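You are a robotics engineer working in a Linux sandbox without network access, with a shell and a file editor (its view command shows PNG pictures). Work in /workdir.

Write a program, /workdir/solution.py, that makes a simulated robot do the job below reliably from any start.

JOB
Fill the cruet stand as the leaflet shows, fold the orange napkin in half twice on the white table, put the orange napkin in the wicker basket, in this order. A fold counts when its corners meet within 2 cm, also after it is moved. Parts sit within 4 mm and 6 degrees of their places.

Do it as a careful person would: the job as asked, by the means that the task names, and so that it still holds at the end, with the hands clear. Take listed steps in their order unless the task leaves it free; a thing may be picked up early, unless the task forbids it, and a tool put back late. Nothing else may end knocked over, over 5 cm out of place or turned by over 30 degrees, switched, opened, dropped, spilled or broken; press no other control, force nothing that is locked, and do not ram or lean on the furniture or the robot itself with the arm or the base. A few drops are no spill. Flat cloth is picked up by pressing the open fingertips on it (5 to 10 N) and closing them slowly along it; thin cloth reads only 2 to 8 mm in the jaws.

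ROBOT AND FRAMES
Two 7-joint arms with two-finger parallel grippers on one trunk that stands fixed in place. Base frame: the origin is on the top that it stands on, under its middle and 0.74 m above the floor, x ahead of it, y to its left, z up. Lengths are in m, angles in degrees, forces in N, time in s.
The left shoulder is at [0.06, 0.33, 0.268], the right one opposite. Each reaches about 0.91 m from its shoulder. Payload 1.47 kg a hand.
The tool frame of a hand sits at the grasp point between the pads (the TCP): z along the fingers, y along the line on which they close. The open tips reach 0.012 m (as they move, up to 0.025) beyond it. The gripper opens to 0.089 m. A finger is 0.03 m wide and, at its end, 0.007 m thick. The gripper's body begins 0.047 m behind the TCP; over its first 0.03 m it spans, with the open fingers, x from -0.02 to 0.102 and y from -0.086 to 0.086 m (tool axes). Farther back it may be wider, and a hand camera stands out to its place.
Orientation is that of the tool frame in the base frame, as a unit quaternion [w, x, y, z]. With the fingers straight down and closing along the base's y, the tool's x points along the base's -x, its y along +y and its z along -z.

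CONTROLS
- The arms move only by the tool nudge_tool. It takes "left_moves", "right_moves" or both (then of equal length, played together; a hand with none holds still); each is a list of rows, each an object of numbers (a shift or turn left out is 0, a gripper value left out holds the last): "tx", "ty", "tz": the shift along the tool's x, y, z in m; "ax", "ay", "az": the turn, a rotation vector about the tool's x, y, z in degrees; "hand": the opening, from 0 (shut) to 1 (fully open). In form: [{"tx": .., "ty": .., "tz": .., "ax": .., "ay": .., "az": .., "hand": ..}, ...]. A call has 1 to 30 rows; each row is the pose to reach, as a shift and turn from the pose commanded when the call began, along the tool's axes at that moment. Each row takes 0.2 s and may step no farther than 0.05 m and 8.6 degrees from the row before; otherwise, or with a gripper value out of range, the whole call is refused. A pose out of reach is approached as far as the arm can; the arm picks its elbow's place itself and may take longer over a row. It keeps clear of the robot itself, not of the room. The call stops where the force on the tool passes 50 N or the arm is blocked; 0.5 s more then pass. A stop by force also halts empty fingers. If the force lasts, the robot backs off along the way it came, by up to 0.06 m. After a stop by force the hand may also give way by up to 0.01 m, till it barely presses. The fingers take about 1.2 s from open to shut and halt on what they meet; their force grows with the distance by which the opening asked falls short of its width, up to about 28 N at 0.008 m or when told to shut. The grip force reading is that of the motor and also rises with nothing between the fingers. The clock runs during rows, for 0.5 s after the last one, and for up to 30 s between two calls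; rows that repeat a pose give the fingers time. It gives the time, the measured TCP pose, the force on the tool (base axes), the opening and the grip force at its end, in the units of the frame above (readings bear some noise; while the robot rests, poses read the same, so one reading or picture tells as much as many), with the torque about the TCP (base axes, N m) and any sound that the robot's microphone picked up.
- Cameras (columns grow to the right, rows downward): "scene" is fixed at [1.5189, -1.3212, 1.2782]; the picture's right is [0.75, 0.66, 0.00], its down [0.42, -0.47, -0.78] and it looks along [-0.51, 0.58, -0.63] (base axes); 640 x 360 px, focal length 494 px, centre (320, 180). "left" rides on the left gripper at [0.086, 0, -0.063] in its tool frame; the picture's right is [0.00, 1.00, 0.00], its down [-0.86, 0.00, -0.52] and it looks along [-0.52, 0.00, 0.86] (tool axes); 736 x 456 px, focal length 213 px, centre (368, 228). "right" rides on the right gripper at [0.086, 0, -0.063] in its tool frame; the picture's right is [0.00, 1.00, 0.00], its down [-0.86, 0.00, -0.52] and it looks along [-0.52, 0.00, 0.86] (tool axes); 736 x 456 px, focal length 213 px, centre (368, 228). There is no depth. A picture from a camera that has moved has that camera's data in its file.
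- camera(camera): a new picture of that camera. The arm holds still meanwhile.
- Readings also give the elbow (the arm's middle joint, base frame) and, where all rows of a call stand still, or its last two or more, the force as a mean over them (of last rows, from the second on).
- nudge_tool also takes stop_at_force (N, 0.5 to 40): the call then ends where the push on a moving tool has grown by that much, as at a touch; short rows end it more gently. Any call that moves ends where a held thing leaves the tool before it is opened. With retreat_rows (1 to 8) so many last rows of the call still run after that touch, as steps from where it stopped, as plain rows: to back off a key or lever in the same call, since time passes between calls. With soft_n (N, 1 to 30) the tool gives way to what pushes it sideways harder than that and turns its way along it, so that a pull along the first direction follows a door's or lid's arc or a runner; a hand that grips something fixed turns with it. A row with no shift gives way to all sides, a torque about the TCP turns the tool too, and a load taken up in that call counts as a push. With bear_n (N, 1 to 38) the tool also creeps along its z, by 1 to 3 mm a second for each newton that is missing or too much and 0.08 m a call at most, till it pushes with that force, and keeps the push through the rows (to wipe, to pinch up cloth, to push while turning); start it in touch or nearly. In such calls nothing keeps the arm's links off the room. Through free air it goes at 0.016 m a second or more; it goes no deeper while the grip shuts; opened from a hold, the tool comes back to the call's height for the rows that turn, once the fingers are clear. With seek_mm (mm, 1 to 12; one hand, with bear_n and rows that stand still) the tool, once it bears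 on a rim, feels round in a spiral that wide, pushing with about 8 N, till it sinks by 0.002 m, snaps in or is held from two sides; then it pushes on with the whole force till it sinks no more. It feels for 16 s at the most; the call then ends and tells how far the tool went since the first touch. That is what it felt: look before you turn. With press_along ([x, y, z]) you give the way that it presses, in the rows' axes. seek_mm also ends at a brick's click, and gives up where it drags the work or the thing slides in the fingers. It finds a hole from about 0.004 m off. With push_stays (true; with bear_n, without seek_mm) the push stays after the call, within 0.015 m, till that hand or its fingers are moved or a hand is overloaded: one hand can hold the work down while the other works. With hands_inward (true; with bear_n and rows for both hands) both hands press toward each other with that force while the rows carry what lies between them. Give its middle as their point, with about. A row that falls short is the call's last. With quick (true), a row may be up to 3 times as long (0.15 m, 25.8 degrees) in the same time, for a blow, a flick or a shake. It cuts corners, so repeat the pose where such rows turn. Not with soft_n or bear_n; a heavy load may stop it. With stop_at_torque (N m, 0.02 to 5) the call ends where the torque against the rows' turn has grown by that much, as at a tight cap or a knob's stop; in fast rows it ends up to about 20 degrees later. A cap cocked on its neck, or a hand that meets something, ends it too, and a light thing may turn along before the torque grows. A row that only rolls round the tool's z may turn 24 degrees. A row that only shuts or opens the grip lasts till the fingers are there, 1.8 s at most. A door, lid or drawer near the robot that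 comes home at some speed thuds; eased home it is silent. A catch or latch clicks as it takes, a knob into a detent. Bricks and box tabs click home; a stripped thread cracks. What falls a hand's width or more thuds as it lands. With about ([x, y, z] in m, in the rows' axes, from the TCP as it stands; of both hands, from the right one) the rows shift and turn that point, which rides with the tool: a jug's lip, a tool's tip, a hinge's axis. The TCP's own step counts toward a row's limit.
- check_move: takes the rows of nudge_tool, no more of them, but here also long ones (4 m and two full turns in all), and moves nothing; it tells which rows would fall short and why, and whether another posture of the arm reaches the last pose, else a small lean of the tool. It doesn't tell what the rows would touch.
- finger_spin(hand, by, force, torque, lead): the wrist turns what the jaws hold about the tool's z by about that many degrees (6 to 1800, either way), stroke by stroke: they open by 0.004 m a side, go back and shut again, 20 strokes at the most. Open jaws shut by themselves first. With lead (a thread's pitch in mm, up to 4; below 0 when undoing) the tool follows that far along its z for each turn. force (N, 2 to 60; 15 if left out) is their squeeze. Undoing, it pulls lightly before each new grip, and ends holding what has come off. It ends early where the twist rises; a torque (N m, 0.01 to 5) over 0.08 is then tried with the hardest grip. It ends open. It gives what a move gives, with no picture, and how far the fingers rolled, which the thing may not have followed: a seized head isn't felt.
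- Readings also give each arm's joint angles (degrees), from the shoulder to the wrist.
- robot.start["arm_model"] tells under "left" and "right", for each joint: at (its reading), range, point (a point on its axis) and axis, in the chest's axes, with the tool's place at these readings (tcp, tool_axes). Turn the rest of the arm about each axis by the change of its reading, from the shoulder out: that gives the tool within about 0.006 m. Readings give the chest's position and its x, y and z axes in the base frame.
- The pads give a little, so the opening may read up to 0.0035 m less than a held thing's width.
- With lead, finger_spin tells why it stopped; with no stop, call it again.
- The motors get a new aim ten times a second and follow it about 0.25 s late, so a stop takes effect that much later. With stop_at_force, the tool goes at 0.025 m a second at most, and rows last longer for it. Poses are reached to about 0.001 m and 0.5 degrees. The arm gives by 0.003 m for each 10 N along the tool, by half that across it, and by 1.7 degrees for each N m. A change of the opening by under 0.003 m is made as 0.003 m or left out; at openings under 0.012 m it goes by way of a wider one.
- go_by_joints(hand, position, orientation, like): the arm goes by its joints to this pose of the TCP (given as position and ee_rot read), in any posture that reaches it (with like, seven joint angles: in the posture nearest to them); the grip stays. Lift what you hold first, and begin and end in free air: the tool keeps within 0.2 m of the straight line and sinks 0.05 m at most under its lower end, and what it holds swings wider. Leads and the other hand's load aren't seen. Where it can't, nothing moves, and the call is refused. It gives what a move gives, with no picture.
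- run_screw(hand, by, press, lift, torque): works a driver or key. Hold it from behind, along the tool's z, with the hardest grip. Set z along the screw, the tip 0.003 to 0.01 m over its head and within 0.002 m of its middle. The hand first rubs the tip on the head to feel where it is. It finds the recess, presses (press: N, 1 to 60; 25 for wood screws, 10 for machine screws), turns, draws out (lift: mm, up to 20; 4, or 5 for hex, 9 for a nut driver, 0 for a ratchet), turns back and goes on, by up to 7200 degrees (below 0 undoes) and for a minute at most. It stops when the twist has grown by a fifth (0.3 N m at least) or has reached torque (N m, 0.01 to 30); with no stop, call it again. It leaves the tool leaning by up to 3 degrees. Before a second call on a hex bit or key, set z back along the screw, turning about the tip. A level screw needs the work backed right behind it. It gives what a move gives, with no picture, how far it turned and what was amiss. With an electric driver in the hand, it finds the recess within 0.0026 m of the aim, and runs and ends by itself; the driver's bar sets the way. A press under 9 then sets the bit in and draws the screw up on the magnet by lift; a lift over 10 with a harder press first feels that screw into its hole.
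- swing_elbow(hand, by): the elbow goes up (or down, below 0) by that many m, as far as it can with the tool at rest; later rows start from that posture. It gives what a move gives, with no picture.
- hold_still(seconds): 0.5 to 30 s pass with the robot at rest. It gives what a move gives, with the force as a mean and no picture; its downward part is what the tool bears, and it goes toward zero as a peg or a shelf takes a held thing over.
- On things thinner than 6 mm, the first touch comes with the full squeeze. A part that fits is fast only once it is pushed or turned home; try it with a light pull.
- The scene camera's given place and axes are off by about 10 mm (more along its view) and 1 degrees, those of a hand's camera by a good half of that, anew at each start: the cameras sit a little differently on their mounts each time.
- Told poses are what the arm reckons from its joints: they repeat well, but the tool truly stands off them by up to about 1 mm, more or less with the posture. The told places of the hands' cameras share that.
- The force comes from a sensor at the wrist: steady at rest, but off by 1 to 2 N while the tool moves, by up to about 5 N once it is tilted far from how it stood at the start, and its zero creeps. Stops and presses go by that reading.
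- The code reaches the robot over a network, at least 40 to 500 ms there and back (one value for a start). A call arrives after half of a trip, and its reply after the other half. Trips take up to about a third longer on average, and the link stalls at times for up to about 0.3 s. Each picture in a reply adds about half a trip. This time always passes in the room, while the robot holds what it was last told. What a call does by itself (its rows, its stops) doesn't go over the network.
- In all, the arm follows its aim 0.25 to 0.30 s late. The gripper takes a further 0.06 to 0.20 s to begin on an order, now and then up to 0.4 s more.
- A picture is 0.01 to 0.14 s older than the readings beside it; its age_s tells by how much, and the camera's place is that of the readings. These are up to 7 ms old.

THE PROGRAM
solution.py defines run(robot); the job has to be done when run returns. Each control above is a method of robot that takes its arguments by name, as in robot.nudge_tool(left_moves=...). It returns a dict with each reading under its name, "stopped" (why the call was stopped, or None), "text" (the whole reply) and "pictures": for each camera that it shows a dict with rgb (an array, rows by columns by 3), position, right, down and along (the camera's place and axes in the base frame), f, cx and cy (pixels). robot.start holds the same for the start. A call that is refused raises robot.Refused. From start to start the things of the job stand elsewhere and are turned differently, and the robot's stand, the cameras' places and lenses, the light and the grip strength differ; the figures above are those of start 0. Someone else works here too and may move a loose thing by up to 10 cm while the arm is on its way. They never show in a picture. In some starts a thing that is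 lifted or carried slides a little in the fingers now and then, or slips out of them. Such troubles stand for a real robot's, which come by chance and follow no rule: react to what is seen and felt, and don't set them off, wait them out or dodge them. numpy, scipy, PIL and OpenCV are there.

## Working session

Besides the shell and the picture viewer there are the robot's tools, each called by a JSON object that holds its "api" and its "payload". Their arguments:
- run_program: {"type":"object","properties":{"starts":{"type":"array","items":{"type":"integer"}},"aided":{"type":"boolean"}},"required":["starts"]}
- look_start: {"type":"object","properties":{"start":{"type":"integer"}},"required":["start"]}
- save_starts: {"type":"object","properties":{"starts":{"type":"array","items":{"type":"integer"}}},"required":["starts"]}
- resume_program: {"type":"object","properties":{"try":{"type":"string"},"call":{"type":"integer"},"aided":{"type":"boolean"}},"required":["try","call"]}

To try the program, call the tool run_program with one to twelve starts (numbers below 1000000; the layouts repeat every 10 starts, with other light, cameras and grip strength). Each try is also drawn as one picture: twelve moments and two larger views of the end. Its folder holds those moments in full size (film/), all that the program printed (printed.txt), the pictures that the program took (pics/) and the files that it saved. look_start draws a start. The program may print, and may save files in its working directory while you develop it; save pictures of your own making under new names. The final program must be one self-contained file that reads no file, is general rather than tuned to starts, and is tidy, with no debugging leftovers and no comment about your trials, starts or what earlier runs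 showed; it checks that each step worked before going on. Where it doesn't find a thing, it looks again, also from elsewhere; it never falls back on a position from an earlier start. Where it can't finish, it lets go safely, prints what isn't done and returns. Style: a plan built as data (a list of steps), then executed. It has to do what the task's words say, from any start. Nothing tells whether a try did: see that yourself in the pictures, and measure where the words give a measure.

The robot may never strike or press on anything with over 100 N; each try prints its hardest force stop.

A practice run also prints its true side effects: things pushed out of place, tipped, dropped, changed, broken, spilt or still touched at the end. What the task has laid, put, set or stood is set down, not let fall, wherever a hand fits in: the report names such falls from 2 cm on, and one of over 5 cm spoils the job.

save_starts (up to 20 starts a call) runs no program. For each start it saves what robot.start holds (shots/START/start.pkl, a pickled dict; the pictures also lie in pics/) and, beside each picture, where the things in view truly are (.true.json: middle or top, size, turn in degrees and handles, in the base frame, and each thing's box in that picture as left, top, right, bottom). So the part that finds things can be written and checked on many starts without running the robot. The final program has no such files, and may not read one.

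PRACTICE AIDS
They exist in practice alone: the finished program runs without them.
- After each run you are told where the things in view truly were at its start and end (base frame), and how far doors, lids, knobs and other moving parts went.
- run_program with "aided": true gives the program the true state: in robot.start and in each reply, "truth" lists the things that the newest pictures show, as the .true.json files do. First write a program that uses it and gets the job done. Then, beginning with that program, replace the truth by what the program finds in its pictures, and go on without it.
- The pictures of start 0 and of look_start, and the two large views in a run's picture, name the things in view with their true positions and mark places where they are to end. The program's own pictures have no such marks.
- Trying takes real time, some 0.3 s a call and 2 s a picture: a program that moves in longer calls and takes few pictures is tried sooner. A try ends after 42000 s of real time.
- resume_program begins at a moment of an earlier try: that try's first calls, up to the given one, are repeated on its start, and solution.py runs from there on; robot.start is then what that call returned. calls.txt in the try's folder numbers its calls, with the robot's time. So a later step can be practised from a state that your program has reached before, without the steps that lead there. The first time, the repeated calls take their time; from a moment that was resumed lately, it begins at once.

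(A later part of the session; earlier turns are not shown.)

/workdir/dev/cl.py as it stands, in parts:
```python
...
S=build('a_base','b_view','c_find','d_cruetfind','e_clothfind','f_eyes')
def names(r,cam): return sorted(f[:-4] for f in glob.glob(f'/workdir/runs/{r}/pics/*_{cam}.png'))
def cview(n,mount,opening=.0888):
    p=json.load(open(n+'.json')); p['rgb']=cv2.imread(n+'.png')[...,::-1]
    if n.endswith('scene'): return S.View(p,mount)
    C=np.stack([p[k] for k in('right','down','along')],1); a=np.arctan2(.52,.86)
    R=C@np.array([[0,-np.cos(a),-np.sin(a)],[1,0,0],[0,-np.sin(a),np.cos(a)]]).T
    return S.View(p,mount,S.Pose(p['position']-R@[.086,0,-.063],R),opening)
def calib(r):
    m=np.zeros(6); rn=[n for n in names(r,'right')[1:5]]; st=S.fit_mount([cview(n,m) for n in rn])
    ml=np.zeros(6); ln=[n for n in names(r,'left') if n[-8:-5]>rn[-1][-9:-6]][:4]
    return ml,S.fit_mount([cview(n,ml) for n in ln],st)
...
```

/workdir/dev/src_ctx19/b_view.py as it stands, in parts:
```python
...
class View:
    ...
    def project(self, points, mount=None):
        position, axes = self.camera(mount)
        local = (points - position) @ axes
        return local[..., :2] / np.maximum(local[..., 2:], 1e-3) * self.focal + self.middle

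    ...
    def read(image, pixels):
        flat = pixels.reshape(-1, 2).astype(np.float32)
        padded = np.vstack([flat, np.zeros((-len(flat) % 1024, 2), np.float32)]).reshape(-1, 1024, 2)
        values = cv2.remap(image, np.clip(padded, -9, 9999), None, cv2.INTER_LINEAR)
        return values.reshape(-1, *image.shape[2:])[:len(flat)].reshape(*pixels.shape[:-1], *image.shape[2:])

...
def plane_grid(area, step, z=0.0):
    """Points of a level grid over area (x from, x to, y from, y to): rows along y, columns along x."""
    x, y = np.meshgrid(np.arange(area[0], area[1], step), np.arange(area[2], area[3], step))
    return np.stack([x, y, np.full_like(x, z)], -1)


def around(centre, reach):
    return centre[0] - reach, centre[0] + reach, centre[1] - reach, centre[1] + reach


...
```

View /workdir/dev/ends094.png

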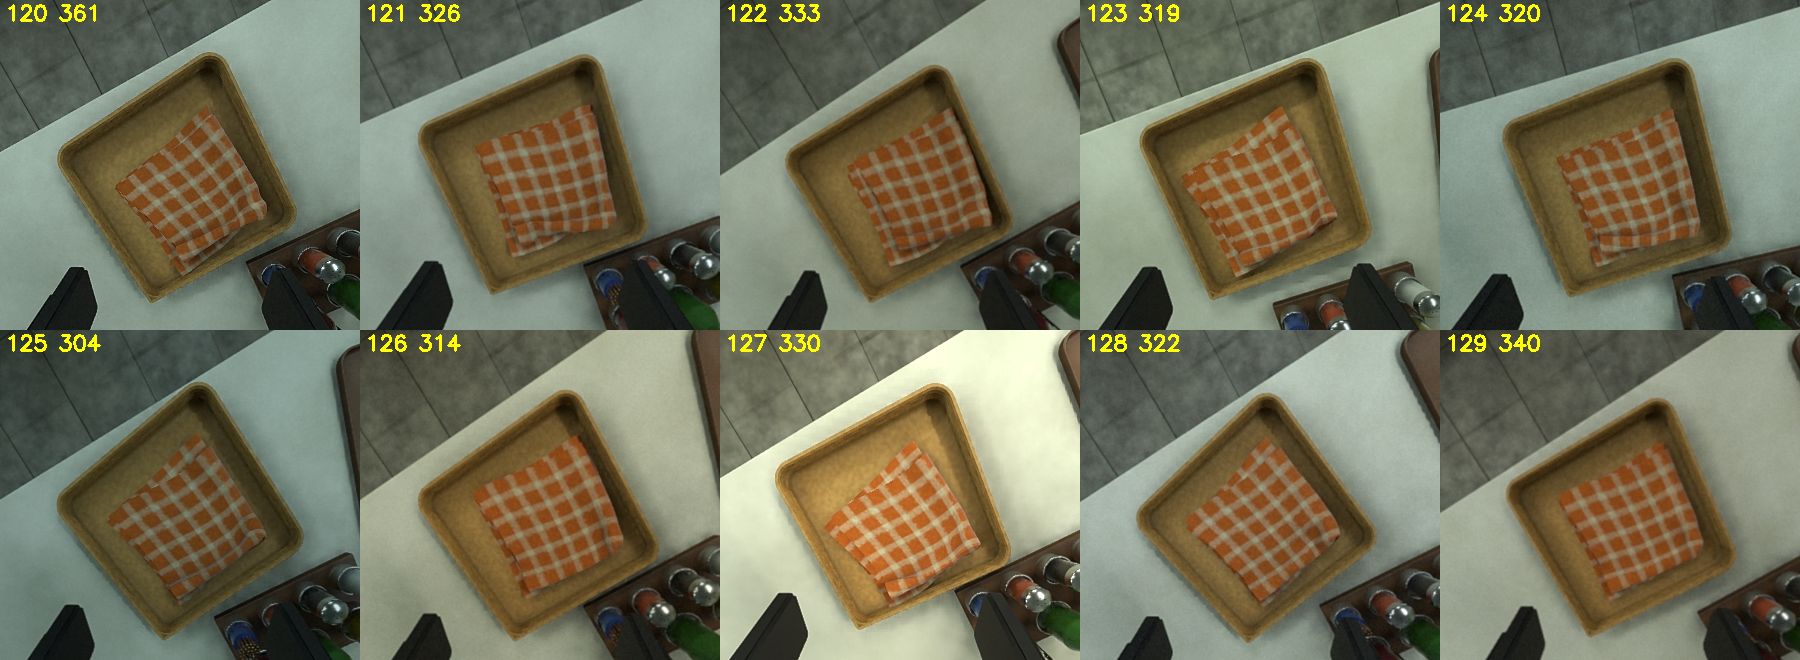

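```bash
cd /workdir && cat src/h_*.py src/i_*.py src/j_*.py 2>/dev/null | head -700
```

```text
# ------------------------------------------------------------------ handling cloth

# A pinch sets one finger on the cloth (depth in from the hem) and the other on the table (outside it).
# The hand is rolled till the load on the two, from -1 (all on the inner) to 1 (all on the outer), lies
# within balance. The outer finger then sweeps the hem up against the inner one, pressing with bear;
# follow is the share of the fingers' growing reach that the hand makes up for by rising.
# With all layers in the jaws, the opening lies within reads.
Pinch = namedtuple("Pinch", "depth outside thickness bear balance follow reads")
SINGLE_HEM = Pinch(0.045, 0.006, 0.001, 6, (-0.35, 0.35), 1.0, (0.0012, 0.006))
DOUBLE_HEM = Pinch(0.044, 0.008, 0.0014, 6, (-0.4, 0.4), 1.0, (0.0036, 0.008))
CLOSED_CORNER = Pinch(0.043, 0.012, 0.0015, 8, (-0.6, -0.1), 0.7, (0.0015, 0.03))

# The hems come down to height, short of where they are to lie, and are brushed over by stroke.
Lay = namedtuple("Lay", "height short stroke")
FIRST_LAY, SECOND_LAY = Lay(0.0065, 0.036, 0.036), Lay(0.0075, 0.046, 0.025)


class Fingers:
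    """Slides, pinches and lays cloth."""

    def __init__(self, arms):
        self.arms = arms
        self.table = dict.fromkeys(HANDS, 0.0)   # the height at which each hand last felt the table

    def slide(self, hand, places):
        """Press on the cloth and lead it through places, each its middle's x, y and the hand's side."""
        def over(place, height):
            return reaching(hand, np.r_[place[:2], height], place[2], pitch_only=True)

        arms = self.arms
        arms.glide({hand: reaching(hand, np.r_[places[0][:2], 0.16], places[0][2])}, 0.07)
        arms.move(hand, over(places[0], 0.06), over(places[0], 0.025))
        arms.move(hand, over(places[0], 0.0), step=0.008)
        arms.settle(hand, bear_n=5)
        for here, there in zip(places, places[1:]):
            height = lowest(arms.pose(hand))
            count = max(1, int(abs(there[2] - here[2]) / 4))
            arms.move(hand, *[over(here + (there - here) * k / count, height) for k in range(1, count + 1)],
                      step=0.02, bear_n=5)
        arms.rise(hand, 0.12)

    def poise(self, pinch, hems, inward, side):
        """Bring the hands over their places at the hems; returns their poses as a function of height."""
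        opening = pinch.depth + pinch.outside
        middles = {hand: hem + inward * (pinch.depth - opening / 2) for hand, hem in hems.items()}
        roll = -inward * np.degrees(np.arctan(pinch.thickness / (opening + FINGER_END)))

        def at(height):
            return {hand: reaching(hand, np.r_[middle, height], side, roll, True) for hand, middle in middles.items()}

        if max(np.linalg.norm(self.arms.pose(hand).p[:2] - middles[hand]) for hand in hems) > 0.04 or \
                max(abs(wrap(side_and_lean(self.arms.pose(hand).R)[0] - side)) for hand in hems) > 20:
            self.arms.glide({hand: reaching(hand, np.r_[middle, TRAVEL_HEIGHT], side)
                             for hand, middle in middles.items()}, opening)
        self.arms.follow([at(0.06)], step=0.03, opening=opening)
        return at

    def pinch(self, pinch, at, inward):
        """Take up the hems; returns whether each hand holds as much cloth as it should."""
        arms, opening, hands = self.arms, pinch.depth + pinch.outside, list(at(0.03))
        arms.follow([at(0.032)], step=0.03)
        if any(abs(arms.opening(hand) - opening) > 0.002 for hand in hands):
            arms.grip(hands, opening)
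        arms.follow([at(0.008 + pinch.thickness + finger_reach(opening) - TIP)], step=0.008)
        self._level(pinch, hands, inward)
        for hand in hands:
            self.table[hand] = lowest(arms.pose(hand)) + TIP - finger_reach(opening) - 0.0006
        arms.call("nudge_tool", **{hand + "_moves": self._sweep(pinch, hand, inward) for hand in hands},
                  bear_n=pinch.bear)
        ease = [{"tz": -rise, "hand": 0.0} for rise in (0.002, 0.004, 0.005, 0.005, 0.006, 0.006)]
        arms.call("nudge_tool", **{hand + "_moves": ease for hand in hands})
        return all(pinch.reads[0] <= arms.opening(hand) <= pinch.reads[1] for hand in hands)

    def _level(self, pinch, hands, inward):
        arms, opening = self.arms, pinch.depth + pinch.outside
        unloaded = {hand: arms.wrench(hand) for hand in hands}
        rolls = dict.fromkeys(hands, 0.0)
        for attempt in range(10):
            moves = {hand + "_moves": [{"ax": rolls[hand]}] * (4 if attempt else 6) for hand in hands}
            arms.call("nudge_tool", **moves, bear_n=pinch.bear, push_stays=True)
            for hand in hands:
                R = arms.pose(hand).R
                force, torque = arms.wrench(hand) - unloaded[hand]
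                torque -= np.cross(R[:, 2] * finger_reach(opening), force)
                sense = np.sign(R[:2, 1] @ inward)
                balance = sense * (torque @ R[:, 0]) / max(force[2], 2) / (opening / 2 + 0.003)
                good = balance <= pinch.balance[1] and (balance >= pinch.balance[0] or attempt >= 5)
                error = np.clip(balance - np.mean(pinch.balance), -1, 1)
                rolls[hand] = 0.0 if good else float(sense * error * 0.035 / (opening + FINGER_END))
            if not any(rolls.values()):
                return

    def _sweep(self, pinch, hand, inward):
        """Rows that shut the hand while its inner fingertip stays put and the outer one stays on the table."""
        R, start = self.arms.pose(hand).R, self.arms.opening(hand)
        sense = np.sign(R[:2, 1] @ inward)
        drop = max(0.0, np.tan(np.radians(-inward @ side_and_lean(R)[1]))) * (
            pinch.depth + pinch.outside + FINGER_END)

        def fingertip(opening):
            return np.array([0, sense * opening / 2, pinch.follow * finger_reach(opening)])

        def slope(opening):
            return np.degrees(np.arctan(drop / (opening + FINGER_END)))

        rows = []
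        for opening in np.linspace(start, 0, int(start / 0.005) + 1)[1:]:
            roll = -sense * (slope(max(opening, 0.02)) - slope(start))
            x, y, z = fingertip(start) - Rotation.from_euler("x", roll, degrees=True).apply(fingertip(opening))
            rows.append({"tx": x, "ty": y, "tz": z, "ax": roll,
                         "hand": max(opening, 0.014) / FULL_OPENING if opening else 0.0})
        return rows + rows[-1:] * 3

    def spread(self, hands, forward, opening, **options):
        """Open the hands so that the rear finger stays put and the other one pushes the hem forward."""
        moves = {}
        for hand in hands:
            R, rows = self.arms.pose(hand).R, []
            for width in np.linspace(0.004, opening, round(opening / 0.006) + 1)[1:]:
                x, y, z = R.T @ np.r_[forward * width / 2, 0 if options else abs(R[2, 1]) * width / 2]
                rows.append({"tx": x, "ty": y, "tz": z + TIP - finger_reach(width),
                             "hand": max(width, 0.014) / FULL_OPENING})
            moves[hand + "_moves"] = rows + rows[-1:] * 2
        self.arms.call("nudge_tool", **moves, **options)

    def stroke(self, hands, way):
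        """Brush the standing hems over along way, then lift off."""
        poses = {hand: self.arms.pose(hand) for hand in hands}
        self.arms.release([{hand: shifted(pose, np.r_[way * share, z]) for hand, pose in poses.items()}
                           for share, z in ((0, 0.005), (0.55, 0.005), (1, 0), (1, 0.03))], step=0.008)

    def give_back(self, hems, inward, side):
        """Let go of hems that were badly caught, and leave them flat."""
        self.spread(hems, -inward, 0.03)
        self.arms.release([{hand: shifted(self.arms.pose(hand), UP * 0.03) for hand in hems}], step=0.01)
        self.smooth_out(hems, inward, side)

    def smooth_out(self, hems, inward, side):
        """One finger pins the cloth while the other wipes it flat toward the hem."""
        arms = self.arms

        def at(height):
            return {hand: reaching(hand, np.r_[hem + inward * 0.06, height], side, 1.5 * inward, True)
                    for hand, hem in hems.items()}

        arms.release([at(0.04)], step=0.02)
        arms.grip(hems, 0.004)
        arms.release([at(0.004)], step=0.01)
        arms.call("nudge_tool", **{hand + "_moves": [{}] * 5 for hand in hems}, bear_n=4)
        self.spread(hems, -inward, 0.08, bear_n=4)
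        arms.release([{hand: shifted(arms.pose(hand), UP * 0.03) for hand in hems}], step=0.01)

    def lay_over(self, lay, ends, forward, side):
        """Lift the pinched hems and lay them over, so that they come to lie at ends."""
        arms = self.arms
        starts = {hand: tip_of(arms.pose(hand))[:2] for hand in ends}

        def at(places, ahead, z):
            return {hand: reaching(hand, np.r_[place + forward * ahead, z + self.table[hand]], side)
                    for hand, place in places.items()}

        arms.follow([at(starts, 0, 0.04)], step=0.008)
        arms.follow([at(starts, 0.015, 0.08), at(starts, 0.06, 0.14)], step=0.02)
        arms.follow([at(ends, -back, back - 0.033) for back in (0.16, 0.12, 0.085)], step=0.02)
        last = {hand: shifted(pose, np.r_[-forward * (lay.short + 0.02), 0])
                for hand, pose in at(ends, 0.02, lay.height).items()}
        arms.follow([at(ends, -0.06, 0.03), last], step=0.01)
        self.spread(ends, forward, 0.03)
        self.stroke(ends, forward * lay.stroke)
        arms.release([at(ends, -0.08, 0.17)], step=0.03)


# ------------------------------------------------------------------ the napkin

INSET = 0.065                # how far from its corners the napkin is taken for the first fold
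BEYOND = (0.001, 0.008)      # how far past the far hem the left and the right hand aim
STAGGER = 0.01               # how far to the right they aim, so that the layers end flush on that side
END_INSETS = (0.09, 0.09, 0.11, 0.09, 0.11)   # where the napkin's end is tried, in turn, for the second fold

# The way of the napkin's corner into the basket, in the basket's frame: x, y, height, the hand's side and its lean.
# The corner is lifted no more than it must be to pass the rim, since the layers of hanging cloth shift.
WAY_IN = ((0.008, 0.17, 0.062, -5, 8), (0.015, 0.14, 0.072, -5, 10), (0.022, 0.105, 0.072, -17, 10),
          (0.03, 0.07, 0.06, -29, 10), (0.009, 0.029, 0.056, -37, 10), (-0.012, -0.012, 0.056, -45, 10),
          (-0.045, -0.045, 0.05, -45, 5), (-0.061, -0.061, 0.018, -45, 0))


def rectangle(half, place):
    """Points round the edge of a rectangle."""
    along, edge = np.linspace(-1, 1, 13), np.ones(13)
    points = np.vstack([np.c_[along, edge], np.c_[along, -edge], np.c_[edge, along], np.c_[-edge, along]])
    return points * half @ spin(place[2])[:2, :2].T + place[:2]


def room_for(half, place, obstacles):
    """How far a rectangle at place keeps from the points obstacles."""
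    return box_distance((obstacles - place[:2]) @ spin(place[2])[:2, :2], half).min()


def arms_gap(left_grip, right_grip):
    """How far the right wrist keeps from the left forearm, with both hands upright over the table."""
    elbow, wrist = elbow_and_wrist("left", np.r_[left_grip, 0.33])
    return np.linalg.norm(np.cross(np.r_[right_grip, 0.33] - SHOULDER["left"] - wrist, unit(elbow - wrist)))


class Napkin:
    """Folds the napkin and puts it away; the left hand does all but the first fold alone."""

    hand = "left"

    def __init__(self, arms, eyes):
        self.arms, self.eyes, self.fingers = arms, eyes, Fingers(arms)
        self.middle, self.facing, self.cloth = None, 0.0, None

    def see(self, height=0.22):
        """Look down on the napkin, going higher and toward what is hidden of it; returns it as a Cloth."""
        eyes, aside = self.eyes, 0.0
        for attempt in range(6):
            if self.middle is None:
                self.middle, aside = eyes.search(self.hand, spot_napkin, "napkin"), 0.0
            view = eyes.look_down(self.hand, self.middle + aside, min(0.33, height + 0.03 * attempt))
            rim, true_edge = napkin_rim(view, self.middle, eyes.basket)
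            if rim is None:
                self.middle = None
                continue
            cloth = Cloth(rim, self.facing)
            self.middle, self.facing = cloth.middle, cloth.turn
            if true_edge.all():
                eyes.table_edge = eyes.table_edge or find_table_edge(view, cloth)
                return cloth
            aside = aside + 0.03 * unit(rim[~true_edge].mean(0) - cloth.middle)
        raise Trouble("the napkin does not show as a whole")

    def see_basket(self, filled=False):
        eyes = self.eyes
        for _ in range(3):
            if eyes.basket is not None:
                spot = eyes.basket[:2] + [-0.05, 0.08]
                eyes.basket = find_basket(eyes.look_down(self.hand, spot, 0.24), filled)
                if eyes.basket is not None:
                    return eyes.basket
            eyes.basket = eyes.search(self.hand, lambda view: find_basket(view, filled), "basket")
        raise Trouble("the basket does not show clearly")

    def obstacles(self):
        eyes = self.eyes
        return np.vstack([rectangle(BASKET_HALF, eyes.basket), rectangle(BOARD_HALF, eyes.stand),
                          SHOULDER["left"][:2] + 0.07 * np.array([heading(a) for a in range(0, 360, 15)]),
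                          np.c_[np.linspace(0, 0.9, 60), np.full(60, eyes.table_edge + 0.005)]])

    def bring(self, cloth, goal, height=0.22):
        """Slide the napkin to goal (its middle's x, y and its turn); returns it as it then lies."""
        obstacles = self.obstacles()
        if room_for(cloth.size / 2, goal, obstacles) < -0.02:
            raise Trouble("there is no room for the napkin")
        for attempt in range(5):
            start = np.r_[cloth.middle, cloth.turn]
            if np.linalg.norm((goal - start)[:2]) < 0.01 + 0.002 * attempt and abs(goal - start)[2] < 3 + 2 * attempt:
                return cloth
            via = detour(start, goal, lambda place: room_for(cloth.size / 2, place, obstacles), 0.03)
            offset = [0, 0, -10 - (start[2] + goal[2]) / 2]
            self.fingers.slide(self.hand, [start + offset, via + offset, goal + offset])
            self.middle, self.facing = goal[:2], goal[2]
            cloth = self.see(height)
        raise Trouble("the napkin does not slide to where it is needed")

    def take(self, pinch, cloth, hems, inward, side):
        """Pinch up the hems, if the napkin still lies as cloth; returns whether they are held."""
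        fingers = self.fingers
        fingers.poise(pinch, hems, inward, side)
        hems = {hand: self._hem_close_up(hand, cloth, hem, inward) for hand, hem in hems.items()}
        if any(hem is None for hem in hems.values()):
            return False
        at = fingers.poise(pinch, hems, inward, side)
        if fingers.pinch(pinch, at, inward):
            return True
        fingers.give_back(hems, inward, side)
        return False

    def _hem_close_up(self, hand, cloth, hem, inward):
        """Where the hem is, as seen from just above it; None if the napkin has been moved."""
        rim, true_edge = napkin_rim(self.eyes.look(hand), cloth.middle, self.eyes.basket)
        near = [] if rim is None else rim[true_edge & (np.linalg.norm(rim - hem, axis=1) < 0.1)]
        if len(near) < 30 or np.percentile(KDTree(cloth.rim).query(near)[0], 70) > 0.012:
            return None
        depth, aside = ((near - hem) @ spin(bearing(inward))[:2, :2]).T
        depth = depth[np.abs(aside) < 0.02]
        return hem + inward * np.percentile(depth, 10) if len(depth) > 10 else None

    def _bench(self):
        """The place for the first fold: clear of things, and within easy reach of both hands."""
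        eyes, left, right = self.eyes, SHOULDER["left"][:2], SHOULDER["right"][:2]
        half = np.full(2, NAPKIN_HALF)
        basket, stand = rectangle(BASKET_HALF, eyes.basket), rectangle(BOARD_HALF, eyes.stand)

        def cost(place):
            h = NAPKIN_HALF
            left_grip, right_grip, right_end, *outermost = place[:2] + np.array([
                (0.019 - h, h - INSET), (0.019 - h, INSET - h), (h + 0.02, INSET - h),
                (0.019 - h, h - INSET + 0.11), (h, h - INSET + 0.11), (-h, h + 0.01)]) @ spin(place[2])[:2, :2].T
            room = room_for(half, place, basket)
            beyond = np.linalg.norm(np.vstack([basket, stand]) - right_end, axis=1).min()
            stretch = np.linalg.norm(right_end - right)
            spare = [room - 0.024, room_for(half, place, stand) - 0.03, room_for(half, place, left[None]) - 0.11,
                     eyes.table_edge - 0.025 - max(y for _, y in outermost), np.linalg.norm(right_grip - left) - 0.16,
                     beyond - 0.033, arms_gap(left_grip, right_grip) - 0.128, 0.805 - stretch]
            return (np.square(np.minimum(spare, 0) / 0.008).sum() + 2 * max(0, 0.035 - room)
                    + 6 * max(0, 0.044 - beyond)
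                    + 10 * max(0, 0.255 - np.linalg.norm(left_grip - left))
                    + 2 * max(0, right_grip[1] - left[1])
                    + max(stretch, 0.62) + 5 * max(0, stretch - 0.76)
                    + 1.5 * max(np.linalg.norm(right_grip - right), 0.69) + 0.0003 * abs(place[2]))

        bounds = (0.35, 0.5), (eyes.table_edge - 0.4, eyes.table_edge - 0.2), (-35, 0)
        return differential_evolution(cost, bounds, strategy="rand1bin", tol=5e-4, seed=0, polish=False).x

    def fold_once(self):
        """Lay the near hem over onto the far one, with both hands."""
        arms, eyes = self.arms, self.eyes
        eyes.park("right")
        self.see_basket()
        for _ in range(4):
            cloth = self.see(0.28)
            if eyes.table_edge is None:
                eyes.table_edge = eyes.search(self.hand, lambda view: find_table_edge(view, cloth), "table's edge")
            cloth = self.bring(cloth, self._bench(), 0.26)
            near_right, near_left, far_right, far_left = (cloth.corner(a, b) for a in (-1, 1) for b in (-1, 1))
            side = bearing(near_left - near_right + far_left - far_right)
            forward, across = heading(side - 90), heading(side)
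            hems = {"left": near_left - INSET * across, "right": near_right + INSET * across}
            far = {"left": far_left + (far_right - far_left) * INSET / (2 * NAPKIN_HALF) + BEYOND[0] * forward,
                   "right": far_right + (far_left - far_right) * INSET / (2 * NAPKIN_HALF) + BEYOND[1] * forward}
            if arms.pose("right").p[1] < -0.25:
                arms.glide({"right": reaching("right", [0.5, -0.2, 0.31], 90)})
            if self.take(SINGLE_HEM, cloth, hems, forward, side):
                break
            self._clear_right_hand()
        else:
            raise Trouble("the napkin's hem could not be picked up")
        grips = {hand: tip_of(arms.pose(hand))[:2] for hand in HANDS}
        ends = {hand: grips[hand] + forward * ((far[hand] - grips[hand]) @ forward) - STAGGER * across
                for hand in HANDS}
        self.fingers.lay_over(FIRST_LAY, ends, forward, side)
        self._clear_right_hand()
        self.middle = self.middle + forward * NAPKIN_HALF / 2
        self._check_size(self.see(), (NAPKIN_HALF, 2 * NAPKIN_HALF))

    def _clear_right_hand(self):
        self.arms.rise("right", 0.24)
        self.eyes.park("right")

    def _check_size(self, cloth, size):
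        self.cloth = cloth
        if np.abs(cloth.size - size - 0.008).max() > 0.025:
            raise Trouble("the folded napkin measures %.0f by %.0f cm" % tuple(100 * cloth.size))

    def fold_again(self):
        """Lay the right end over onto the left one."""
        cloth, hand = self.cloth, self.hand
        place = np.array([0.44, max(self.eyes.table_edge - 0.325, self.eyes.stand[1] + 0.345), 0.0])
        for inset in END_INSETS:
            cloth = self.bring(cloth, place)
            start, end = cloth.corner(1, -1), cloth.corner(1, 1)
            forward = unit(end - start)
            side = bearing(forward) - 90
            hem = start + inset * unit(cloth.corner(-1, -1) - start)
            if self.take(DOUBLE_HEM, cloth, {hand: hem}, forward, side):
                break
            cloth = self.see()
        else:
            raise Trouble("the napkin's end could not be picked up")
        end = end + heading(side) * ((hem - start) @ heading(side))
        self.fingers.lay_over(SECOND_LAY, {hand: end}, forward, side)
        self.middle = self.middle + forward * NAPKIN_HALF / 2
        self._check_size(self._even_end(), (NAPKIN_HALF, NAPKIN_HALF))

    def _even_end(self):
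        """Check that the ends meet, after wiping out a pleat that keeps them apart; returns the napkin."""
        cloth, longest = self.see(0.17), NAPKIN_HALF + 0.015
        if cloth.size[1] > longest:
            inward = heading(cloth.turn - 90)
            hem = cloth.middle - inward * (cloth.size[1] / 2 - 0.025)
            self.arms.glide({self.hand: reaching(self.hand, np.r_[hem + inward * 0.06, 0.1], cloth.turn)})
            self.fingers.smooth_out({self.hand: hem}, inward, cloth.turn)
            cloth = self.see(0.17)
        if cloth.size[1] > longest:
            raise Trouble("the napkin's corners do not meet")
        return cloth

    def put_in_basket(self):
        """Take the napkin by the corner where its creases meet, and draw it in over the rim."""
        for _ in range(5):
            if not self._take_corner():
                continue
            self._draw_in()
            basket = self.see_basket(filled=True)
            rim, _ = napkin_rim(self.eyes.look_down(self.hand, basket[:2], 0.2), basket[:2])
            if rim is not None:
                outside = box_distance((rim - basket[:2]) @ spin(basket[2])[:2, :2], BASKET_HALF)
                if outside.max() < 0.005:
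                    return
                if outside.min() < -0.03:
                    raise Trouble("the napkin hangs over the basket's rim")
            self.middle = None
        raise Trouble("the napkin does not lie in the basket")

    def _take_corner(self):
        basket = self.see_basket()
        cloth = self.see(0.17)
        self._check_size(cloth, (NAPKIN_HALF, NAPKIN_HALF))
        cloth = self.bring(cloth, np.r_[basket[:2] + 0.292 * heading(basket[2] + 90), basket[2] + 40], 0.17)
        forward = heading(cloth.turn - 135)
        corner = cloth.corner(-1, -1)
        corner = corner + forward * ((cloth.rim - corner) @ forward).max()
        return (np.linalg.norm((self.see_basket() - basket)[:2]) < 0.008
                and self.take(CLOSED_CORNER, cloth, {self.hand: corner}, -forward, cloth.turn - 45))

    def _draw_in(self):
        """Lead the corner along WAY_IN and let go; if the basket starts to slide, go on higher."""
        arms, eyes, hand = self.arms, self.eyes, self.hand

        def at(x, y, height, side, lean):
            turn = eyes.basket[2]
            return reaching(hand, placed(np.array([x, y, height]), eyes.basket), turn + side, -lean * heading(turn))

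        before, more = find_basket(eyes.look("scene"), close_to=eyes.basket), 0.0
        arms.move(hand, reaching(hand, np.r_[tip_of(arms.pose(hand))[:2], 0.05], self.facing - 45), step=0.008)
        for x, y, height, side, lean in WAY_IN[:-1]:
            arms.move(hand, at(x, y, height + more, side, lean), step=0.012)
            now = find_basket(eyes.look("scene"), close_to=before) if y > 0 and before is not None else None
            if now is not None and np.linalg.norm((now - before)[:2]) > 0.012:
                eyes.basket, before, more = eyes.basket + now - before, now, 0.035
                arms.move(hand, shifted(arms.pose(hand), UP * more), step=0.012)
            else:
                more = max(0.0, more - 0.015)
        arms.move(hand, at(*WAY_IN[-1]), step=0.01)
        self.fingers.spread([hand], heading(eyes.basket[2] + WAY_IN[-1][3] - 90), 0.03)


# ------------------------------------------------------------------ the plan

Step = namedtuple("Step", "what action arguments", defaults=[()])


def make_plan(arms):
    eyes = Eyes(arms)
    cruets, napkin = Cruets(arms, eyes), Napkin(arms, eyes)
    return [Step("find the cruet stand", eyes.calibrate),
            Step("find the cruets", cruets.survey),
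            *[Step(f"put the {cruet.name} in its ring", cruets.put_in_stand, (cruet,)) for cruet in LEAFLET],
            Step("fold the napkin in half", napkin.fold_once),
            Step("fold the napkin in half again", napkin.fold_again),
            Step("put the napkin in the basket", napkin.put_in_basket)]


def let_go(arms):
    """Set down whatever the hands still hold, and lift them clear."""
    for hand in HANDS:
        try:
            if arms.state[hand + "_finger_force"] > 3:
                now = arms.pose(hand)
                arms.move(hand, shifted(now, -UP * max(0.0, tip_of(now)[2] - 0.01)), step=0.01, stop_at_force=3)
                arms.grip([hand], arms.opening(hand) + 0.02)
            arms.rise(hand, TRAVEL_HEIGHT)
        except Trouble as trouble:
            print(f"The {hand} hand could not be taken clear: {trouble}")


def run(robot):
    arms = Arms(robot)
    plan = make_plan(arms)
    for number, step in enumerate(plan):
        try:
            step.action(*step.arguments)
        except Trouble as trouble:
            print(f"Could not {step.what}: {trouble}")
            print("Not done: " + "; ".join(later.what for later in plan[number:]))
            break
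    else:
        print("The stand is filled, and the napkin lies folded in the basket.")
    let_go(arms)
```

```bash
cd /workdir && cp -r src dev/src_ctx20 && cat src/e_clothfind.py && cat dev/cl.py dev/t68.py dev/v.sh dev/w.sh dev/b98; cat dev/e37.py; grep -n "class View" -A48 src/*.py | cut -d- -f3- | head -80
```

```text
# ------------------------------------------------------------------ finding the napkin

def orange(view):
    return (view.light > 0.3) & (view.redness > 0.11) & (view.redness > 1.25 * view.yellowness)


def spot_napkin(view):
    """Roughly where the napkin's middle is, or None."""
    step = 0.004
    grid = plane_grid(WORK_AREA, step)
    mask = ((view.at(orange(view), grid) > 0.4) & view.sees(grid)).astype(np.uint8)
    mask = cv2.morphologyEx(mask, cv2.MORPH_CLOSE, np.ones((7, 7), np.uint8))
    mask = cv2.morphologyEx(mask, cv2.MORPH_OPEN, np.ones((19, 19), np.uint8))
    count, labels, stats, _ = cv2.connectedComponentsWithStats(mask)
    if count < 2:
        return None
    return grid[labels == 1 + stats[1:, cv2.CC_STAT_AREA].argmax()][:, :2].mean(0)


def napkin_rim(view, near, basket=None):
    """The outline of the napkin that covers near, and which of its points are true edges, not the end of the view.

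    The napkin lies on the table beside the basket or, if none is given, in it.
    """
    step = 0.001
    grid = plane_grid(around(near, 0.34), step, 0.008 if basket is None else 0.002)
    seen = view.sees(grid)
    if basket is None:
        cloth, gap = orange(view), 19
    else:
        cloth, gap = view.warmth > np.clip(0.5 * ndimage.maximum_filter(view.warmth, 3), 0.055, 0.16), 7
        box = placed(np.array(list(itertools.product(*np.outer(BASKET_HALF, [-1, 1]), (0, BASKET_RIM)))), basket)
        cloth &= orange(view) | ~view.covered_by(box)
    mask = ((view.at(cloth & (view.light > 0.25), grid) > 0.5) & seen).astype(np.uint8)
    mask = cv2.morphologyEx(mask, cv2.MORPH_CLOSE, np.ones((gap, gap), np.uint8))
    mask = ndimage.binary_fill_holes(mask).astype(np.uint8)
    count, labels = cv2.connectedComponents(cv2.morphologyEx(mask, cv2.MORPH_OPEN, np.ones((3, 3), np.uint8)))
    votes = np.bincount(labels[view.at(orange(view), grid) > 0.5], minlength=count + 1)[1:]
    if votes.max() * step ** 2 < 0.004:
        return None, None
    contours = cv2.findContours((labels == 1 + votes.argmax()).astype(np.uint8), cv2.RETR_EXTERNAL,
                                cv2.CHAIN_APPROX_NONE)[0]
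    columns, rows = max(contours, key=len)[:, 0].T
    return grid[rows, columns, :2], ndimage.binary_erosion(seen, iterations=5)[rows, columns]


class Cloth:
    """The napkin's outline, with its sides named as seen along the bearing nearest to facing."""

    def __init__(self, rim, facing):
        self.rim = rim
        turn = cv2.minAreaRect((rim * 1000).astype(np.float32))[2]
        self.turn = facing + (turn - facing + 45) % 90 - 45
        self.axes = spin(self.turn)[:2, :2]
        local = rim @ self.axes
        self.middle = self.axes @ (local.max(0) + local.min(0)) / 2
        self.size = np.ptp(local, axis=0)

    def corner(self, ahead, left):
        """The corner that lies ahead (1) or behind (-1), and left (1) or right (-1)."""
        outward = self.axes * [ahead, left]
        local = self.rim @ outward
        tip = local[local.sum(1).argmax()]
        near = local[np.abs(local - tip).max(1) < 0.012]
        return outward @ (near.max(0) + 0.0003)


def find_table_edge(view, cloth):
    """The y at which the white table ends to the left of the cloth, or None; a narrow shadow is no end."""
    leftmost = cloth.rim[:, 1].max()
    grid = plane_grid((0.3, 0.8, leftmost - 0.12, leftmost + 0.5), 0.003)
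    on_table = view.at((view.light > 0.5) & (view.redness > -0.04) | (view.warmth > 0.1) & (view.light > 0.25), grid)
    seen = view.sees(grid)
    share = (on_table * seen).sum(1) / np.maximum(seen.sum(1), 1)
    shows = seen.sum(1) > 20
    dark = ndimage.binary_opening(shows & (share < 0.3), np.ones(8))
    beyond = np.flatnonzero(dark & (np.cumsum(shows & (share > 0.7)) > 15))
    return grid[beyond[0], 0, 1] if len(beyond) else None
# helpers for CLEAN runs: pictures from pics/
import glob,json,sys,cv2,numpy as np
from ds import build
S=build('a_base','b_view','c_find','d_cruetfind','e_clothfind','f_eyes')
def names(r,cam): return sorted(f[:-4] for f in glob.glob(f'/workdir/runs/{r}/pics/*_{cam}.png'))
def cview(n,mount,opening=.0888):
    p=json.load(open(n+'.json')); p['rgb']=cv2.imread(n+'.png')[...,::-1]
    if n.endswith('scene'): return S.View(p,mount)
    C=np.stack([p[k] for k in('right','down','along')],1); a=np.arctan2(.52,.86)
    R=C@np.array([[0,-np.cos(a),-np.sin(a)],[1,0,0],[0,-np.sin(a),np.cos(a)]]).T
    return S.View(p,mount,S.Pose(p['position']-R@[.086,0,-.063],R),opening)
def calib(r):
    m=np.zeros(6); rn=[n for n in names(r,'right')[1:5]]; st=S.fit_mount([cview(n,m) for n in rn])
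    ml=np.zeros(6); ln=[n for n in names(r,'left') if n[-8:-5]>rn[-1][-9:-6]][:4]
    return ml,S.fit_mount([cview(n,ml) for n in ln],st)
if __name__=='__main__':
    for r in sys.argv[1:]:
        m,st=calib(r); print(r,f'mount={(1000*m).round(1).tolist()},stand={st.round(4).tolist()}')
from cl import *
r='093_start113'; m,st=calib(r); print(m.round(4),st)
L=[]
for n in names(r,'left')[-5:]:
    V=cview(n,m); print(n[-8:],V.told[0].round(2),S.find_table_edge(V),S.find_basket(V),S.spot_napkin(V))
    L.append(cv2.resize(cv2.imread(n+'.png'),(490,304),interpolation=cv2.INTER_AREA))
L.append(cv2.resize(cv2.imread(names(r,'scene')[-1]+'.png'),(490,304)))
cv2.imwrite('/tmp/a.png',np.vstack([np.hstack(L[:3]),np.hstack(L[3:])]))
#!/bin/sh
# v.sh experiment 'dict(...)'
cd /workdir; echo "VAR=$2" > dev/var.py; dev/build.sh dev/hooks2.py dev/keys.py dev/var.py dev/$1.py
#!/bin/sh
# w.sh bench 'variant args' : carry bench
cd /workdir; echo "VAR=$(cat dev/$1),steps=['put_in_basket'],facing=45,pre='variant($2)')" > dev/var.py; dev/build.sh dev/hooks2.py dev/keys.py dev/var.py dev/e50.py dev/e37.py
dict(mount=[0.3,0.9,8.4,0.8,-5.9,0.8],stand=[0.471,-0.243,-1.46],edge=.475,basket=[.697,-.11,10]

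def run(robot):
    arms=Arms(robot); eyes=Eyes(arms); eyes.mounts['left'][:]=np.array(VAR['mount'])/1000; eyes.table_edge=VAR['edge']; eyes.stand=np.array(VAR['stand'])
    N=Napkin(arms,eyes); eyes.look('left'); eyes.look('scene'); IX.extend([3,2,0,1]); exec(VAR.get('pre',''),globals())
    eyes.basket=np.array(VAR['basket'])
    N.middle=np.array(tr('orange napkin')['centre'][:2]); N.facing=VAR.get('facing',0)
    try:
        if VAR['steps'][0]=='fold_again':
            N.cloth=N.see(); n=own(); say('F1 R',_f((n[0]-n[2])@spin(N.cloth.turn)),'L',_f((n[1]-n[3])@spin(N.cloth.turn)),'|')
        for s in VAR['steps']: getattr(N,s)()
    except Trouble as e: say(e)
    print(*OUT)
src/b_view.py:20:class View:
    """A picture with its camera, balanced so that the white table reads 1 in each colour."""

    def __init__(self, picture, mount, hand=None, opening=0.0):
        self.told = np.array(picture["position"]), np.stack([picture[k] for k in ("right", "down", "along")], 1)
        self.mount = mount
        self.focal, self.middle = picture["f"], np.array([picture["cx"], picture["cy"]]) - 0.5
        rgb = picture["rgb"].astype(np.float32)
        self.clear = np.ones(rgb.shape[:2], np.float32)
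        if hand is not None:
            self._hide_gripper(hand, opening)
        samples = self.read(rgb, self.project(plane_grid(WORK_AREA, 0.01)))[self.sees(plane_grid(WORK_AREA, 0.01))]
        white = white_among(samples if len(samples) > 200 else rgb[::8, ::8].reshape(-1, 3))
        self.tone = cv2.GaussianBlur(rgb / white, (0, 0), 0.6)
        self.light, self.redness, self.yellowness = tints(self.tone)
        self.warmth = self.redness + self.yellowness
        self._slopes = {}

    def _hide_gripper(self, hand, opening):
        gap, end = opening / 2, finger_reach(opening)
        levels = [(end + 0.002, gap - 0.001, gap + 0.009, 0.014), (end - 0.035, gap - 0.001, gap + 0.02, 0.018),
                  (-0.04, gap / 2, 0.045 + 0.38 * opening, 0.021), (-0.075, 0.0, 0.06 + 0.38 * opening, 0.021)]
        for side, pair in itertools.product((-1, 1), zip(levels, levels[1:])):
            corners = [(x, side * y, z) for z, *span, half in pair for y in span for x in (-half, half)]
            self._hide(hand.p + np.array(corners) @ hand.R.T)
        self.clear[int(self.middle[1] + 0.63 * self.focal):] = 0

    def hide_cruet(self, kind, foot):
        levels = [(max(0.0, RING_TOP - foot[2]), kind.radius), *kind.outline[1:], (kind.height, kind.outline[-1][1])]
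        for pair in zip(levels, levels[1:]):
            self._hide(foot + [(*(radius + 0.003) * heading(a), z) for z, radius in pair for a in range(0, 360, 30)])

    def hide_stand(self, place):
        corners = itertools.product((-1, 1), (-1, 1), (0, 1))
        self._hide(placed(np.array(list(corners)) * [*BOARD_HALF, RING_TOP], place))

    def _hide(self, corners):
        self.clear[self.covered_by(corners)] = 0

    def covered_by(self, corners):
        """Which pixels the convex body with these corners covers."""
        hull = cv2.convexHull(np.round(np.clip(self.project(corners), -9999, 9999)).astype(np.int32))
        return cv2.fillConvexPoly(np.zeros(self.clear.shape, np.uint8), hull, 1) > 0

    def camera(self, mount=None):
        """The camera's true place and axes; mount is its shift and turn from the told ones."""
        mount = self.mount if mount is None else mount
        position, axes = self.told
        return position + axes @ mount[:3], axes @ Rotation.from_rotvec(mount[3:]).as_matrix()
```

```bash
cd /workdir/dev && cat > t70.py <<'E'
from cl import *
import pickle
C={120:[[0.742,0.086],[0.742,0.092],[0.745,0.089],[0.738,0.087]],
121:[[0.774,0.145],[0.768,0.151],[0.773,0.15],[0.766,0.148]],
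122:[[0.775,-0.083],[0.762,-0.059],[0.774,-0.067],[0.774,-0.078]],
123:[[0.759,0.211],[0.753,0.223],[0.761,0.226],[0.752,0.228]],
124:[[0.755,0.232],[0.759,0.238],[0.763,0.237],[0.753,0.235]],
125:[[0.763,0.072],[0.758,0.077],[0.762,0.078],[0.757,0.083]],
126:[[0.782,0.016],[0.773,0.019],[0.776,0.02],[0.769,0.02]],
127:[[0.738,0.076],[0.728,0.087],[0.733,0.086],[0.73,0.092]],
128:[[0.759,-0.023],[0.744,-0.025],[0.75,-0.022],[0.749,-0.018]],
129:[[0.79,-0.029],[0.779,-0.024],[0.784,-0.024],[0.779,-0.023]]}
if __name__=='__main__':
  T=[];M={}
  for s,c in C.items():
    r=f'094_start{s}'; m,st=calib(r); M[s]=(m,st); c=np.array(c)
    V=cview(names(r,'left')[-1],m); mid=c.mean(0)-[.07,.09]
    g=S.plane_grid(S.around(mid,.125),.0007,.008)
    im=np.clip(V.read(V.tone,V.project(g))*200,0,255).astype(np.uint8)[...,::-1].copy()
    for k,p in enumerate(c):
        u=((p-g[0,0,:2])/.0007).round().astype(int); cv2.circle(im,(int(u[0]),int(u[1])),3,[(0,0,255),(255,0,0),(0,255,0),(255,0,255)][k],-1)
    cv2.putText(im,str(s),(5,20),0,.7,(0,255,255),2); T.append(im)
    print(r,f'mount={(1000*m).round(1).tolist()},stand={st.round(4).tolist()}')
  pickle.dump(M,open('m094.pkl','wb'))
  cv2.imwrite('/tmp/a.png',np.vstack([np.hstack(T[:5]),np.hstack(T[5:])]))
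E
python t70.py; cat hooks2.py keys.py | cut -c1-220; tail -32 ../runs/094_start122/calls.txt | tr '\n' ';'
```

```text
094_start120 mount=[0.3, 2.0, 2.1, -4.3, 4.3, -6.2],stand=[0.4841, -0.145, -0.1624]
094_start121 mount=[1.8, 7.6, 1.1, -8.4, 6.3, 3.2],stand=[0.4838, -0.0448, -0.0915]
094_start122 mount=[-0.5, -0.9, -9.7, -3.5, -6.8, 4.4],stand=[0.4842, -0.25, 0.4554]
094_start123 mount=[2.2, 8.8, 5.3, 10.9, -3.0, 18.0],stand=[0.4657, 0.0521, 0.5063]
094_start124 mount=[5.8, -0.5, 6.7, -13.7, -9.6, -8.3],stand=[0.485, 0.0051, 0.0617]
094_start125 mount=[2.6, 0.8, 4.6, 1.9, -10.9, 12.8],stand=[0.4853, -0.0954, -0.1005]
094_start126 mount=[6.0, -4.8, 1.4, -0.7, -13.9, 1.6],stand=[0.4852, -0.1451, -0.0499]
094_start127 mount=[5.4, 3.8, 2.4, -13.1, 0.3, -1.2],stand=[0.4856, -0.1454, -0.0795]
094_start128 mount=[4.4, -7.8, -4.9, -7.2, 1.8, -6.3],stand=[0.4714, -0.242, -1.2602]
094_start129 mount=[0.1, -2.4, -4.5, 3.3, -10.8, -8.4],stand=[0.4641, -0.2357, 1.65]


# ---- development hooks (never part of the final program)
import pickle, sys, time, json, traceback
LOG=open('log.txt','w',buffering=1)
def log(*a): print(*a,file=LOG)
TRUTH={}; NPIC=[0]; NCALL=[0]; IX=[]; OUT=[]
_SKIP={'_logged','call','follow','move','look','release','<module>','run','wrapped','look_from','<genexpr>','<listcomp>','_run','grip'}
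def TAG():
    f=sys._getframe(1); n=[]
    while f and f.f_code.co_name!='run':
        if f.f_code.co_name not in _SKIP: n.append(f.f_code.co_name+(':'+f.f_locals['cruet'].name.split()[0] if f.f_code.co_name=='put_in_stand' else ''))
        f=f.f_back
    return '/'.join(n[::-1])
_call=Arms.call
def _logged(self,control,**a):
    r=_call(self,control,**a); NCALL[0]+=1
    for t in r.get('truth') or []: TRUTH[t['name']]=t
    if control=='camera':
        p=dict(r['pictures'][a['camera']]); n=f"v{NPIC[0]:03d}"; NPIC[0]+=1
        p['png']=cv2.imencode('.png',p.pop('rgb'))[1]
        pickle.dump({'pic':p,'cam':a['camera'],'tag':TAG(),'truth':r.get('truth'),'mount':EYES[0].mounts[a['camera']].copy() if EYES else None,'st':{k:v for k,v in self.state.items() if k.startswith(('left_','right_','ti
        log(NCALL[0],'pic',n,a['camera'],TAG())
    else:
        hs=[h for h in HANDS if h+'_moves' in a or a.get('hand')==h]
        log(NCALL[0],f"{self.state['time_s']:.1f}",TAG(),control[:5] if control[0]!='n' else '',{k:v for k,v in a.items() if 'moves' not in k} or '',*[f"{h[0].upper()}{len(a.get(h+'_moves',[]))} {self.state[h+'_position'
    return r
Arms.call=_logged
EYES=[]
def after(cls,name):
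    def deco(fn):
        old=getattr(cls,name)
        def wrapped(self,*a,**k):
            try: r=old(self,*a,**k)
            except Trouble as e: log('## TROUBLE',name,e); fn(self,e,*a,**k); raise
            try: fn(self,r,*a,**k)
            except Exception as e: log('## HOOKERR',name,repr(e))
            return r
        setattr(cls,name,wrapped)
    return deco
_f=lambda v: '(%d,%d,%d)'%tuple(np.round(1000*v)) if len(v)>2 and abs(v[2])>0.006 else '(%d,%d)'%tuple(np.round(1000*np.asarray(v[:2])))
def say(*a): log('##',*a); OUT.append(' '.join(map(str,a)))
def tr(name): return next((t for n,t in TRUTH.items() if name in n),None)
@after(Eyes,'__init__')
def _(s,r,*a): EYES.append(s)
@after(Eyes,'calibrate')
def _(s,r):
    t=tr('cruet stand'); log('## mounts',{k:(v*1000).round(1).tolist() for k,v in s.mounts.items()},s.stand,t and _f(s.stand[:2]-t['centre'][:2]))
@after(Cruets,'_pick')
def _(s,r,c):
    t=tr(c.name)
    if r is None or isinstance(r,Trouble): say(c.name[:5],'pick:',r)
    elif t: log('## pick',c.name,_f(r.foot[:2]-t['centre'][:2]),round(r.foot[2],3),'lean',side_and_lean(r.grasp.R)[1].round())
@after(Cruets,'_seat')
def _(s,r,c,hold):
    n=NCALL[0]-SEAT[0]
    if n>3: say(c.name[:5],'rim x%d'%((n-3)//5),'' if r is True else r)
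SEAT=[0]
@after(Cruets,'_bring_to_stand')
def _(s,r,c,*a):
    SEAT[0]=NCALL[0]; t=tr('cruet stand')
    if r is not True and r is not np.True_: say(c.name[:5],'carry:',r)
    elif t: log('## stand',_f(s.eyes.stand[:2]-t['centre'][:2]),round(s.eyes.stand[2]-t['yaw']+90,1),'held',_f(np.array(tr(c.name)['centre'][:2])-ring_of(c,s.eyes.stand,0.06)[:2]),tr(c.name)['tilt'])
@after(Cruets,'_set_down')
def _(s,r,c,*a): say(c.name[:5],'setdown')
@after(Eyes,'find_stand_again')
def _(s,r,*a): say('again',r or '',s.stand.round(4))
@after(Cruets,'_leave')
def _(s,r,c):
    if r is not True: say(c.name[:5],'leave:',r)
def own():
    t=tr('orange napkin')
    if not t: return None
    C=np.array(t['own_corners'])
    if not IX: IX.extend(int(np.argmax((C-C.mean(0))[:,:2]@np.array(d))) for d in [(-1,-1),(-1,1),(1,-1),(1,1)])
    return C[IX]
@after(Napkin,'see')
def _(s,r,*a):
    n=own()
    if n is not None and not isinstance(r,Trouble): log('## see',r.middle.round(3),round(r.turn,1),r.size.round(3),[_f(r.corner(x,y)-n[np.argmin(np.linalg.norm(n[:,:2]-r.corner(x,y),axis=1)),:2]) for x in (-1,1) for y in
@after(Napkin,'_bench')
def _(s,r): log('## bench',r)
@after(Fingers,'pinch')
def _(s,r,p,at,inward): say('o',*['%.1f'%(1000*s.arms.opening(h)) for h in at(0.03)],'' if r is True else 'BAD')
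@after(Napkin,'fold_once')
def _(s,r):
    n=own()
    if n is not None and s.cloth: say('F1 R',_f((n[0]-n[2])@spin(s.cloth.turn)),'L',_f((n[1]-n[3])@spin(s.cloth.turn)),'|')
def tell(name):
    n=own()
    if n is not None: n=n[[2,0,1,3]]; say(name,*[_f(v-n[0]) for v in n[1:]],'MAX',int(1000*max(np.linalg.norm(a-b) for a in n for b in n)),'z',int(1000*tr('orange napkin')['top_z']),'|')
@after(Napkin,'fold_again')
def _(s,r): tell('F2')
B0=[None]
@after(Napkin,'_take_corner')
def _(s,r): t=TRUTH.get('wicker basket'); B0[0]=t and np.array(t['centre'][:2])
@after(Napkin,'_draw_in')
def _(s,r):
    t=TRUTH.get('wicker basket')
    if t and B0[0] is not None and np.linalg.norm(t['centre'][:2]-B0[0])>.003: say('SHOVE',_f(t['centre'][:2]-B0[0]))
@after(Napkin,'put_in_basket')
def _(s,r): tell('BASKET')
_run=run
def run(robot):
    try: _run(robot)
    except Exception: print(traceback.format_exc()[-900:])
    print(*OUT)
@after(Napkin,'_even_end')
def _(s,r):
    if NWIPE[0]: tell('EVEN x%d'%NWIPE[0])
NWIPE=[0]
@after(Fingers,'smooth_out')
def _(s,r,*a):
    if '_even_end' in TAG(): NWIPE[0]+=1; tell('PLEAT')
KEYS={0: [1.5189, -1.3212, 1.2782], 1: [0.9404, -0.6714, 1.1221], 2: [1.0626, -0.7783, 1.0618], 3: [1.0503, 0.8657, 1.0641], 4: [1.0118, -0.5262, 1.098], 5: [0.9328, -0.9006, 0.9283], 6: [1.2064, 0.8439, 1.2965], 7: [1.0
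def which(robot):
    p=robot.start['pictures']['scene']['position']
    for k,v in KEYS.items():
        if np.abs(np.array(v)-p).max()<1e-3: return k
264 546.4 s camera;265 549.1 s nudge_tool;266 550.8 s nudge_tool;267 551.1 s camera;268 552.4 s nudge_tool;269 553.5 s nudge_tool;270 555.0 s nudge_tool;271 557.0 s nudge_tool;272 558.5 s nudge_tool;273 562.0 s nudge_tool;274 564.0 s nudge_tool;275 564.2 s camera;276 566.4 s nudge_tool;277 568.3 s nudge_tool;278 568.5 s camera;279 570.2 s nudge_tool;280 570.3 s camera;281 572.0 s nudge_tool;282 572.2 s camera;283 574.0 s nudge_tool;284 574.3 s camera;285 576.2 s nudge_tool;286 576.4 s camera;287 578.2 s nudge_tool;288 579.9 s nudge_tool;289 581.5 s nudge_tool;290 583.7 s nudge_tool;291 585.9 s nudge_tool;292 588.2 s nudge_tool;293 588.4 s camera;294 591.2 s nudge_tool;295 591.4 s camera;
```

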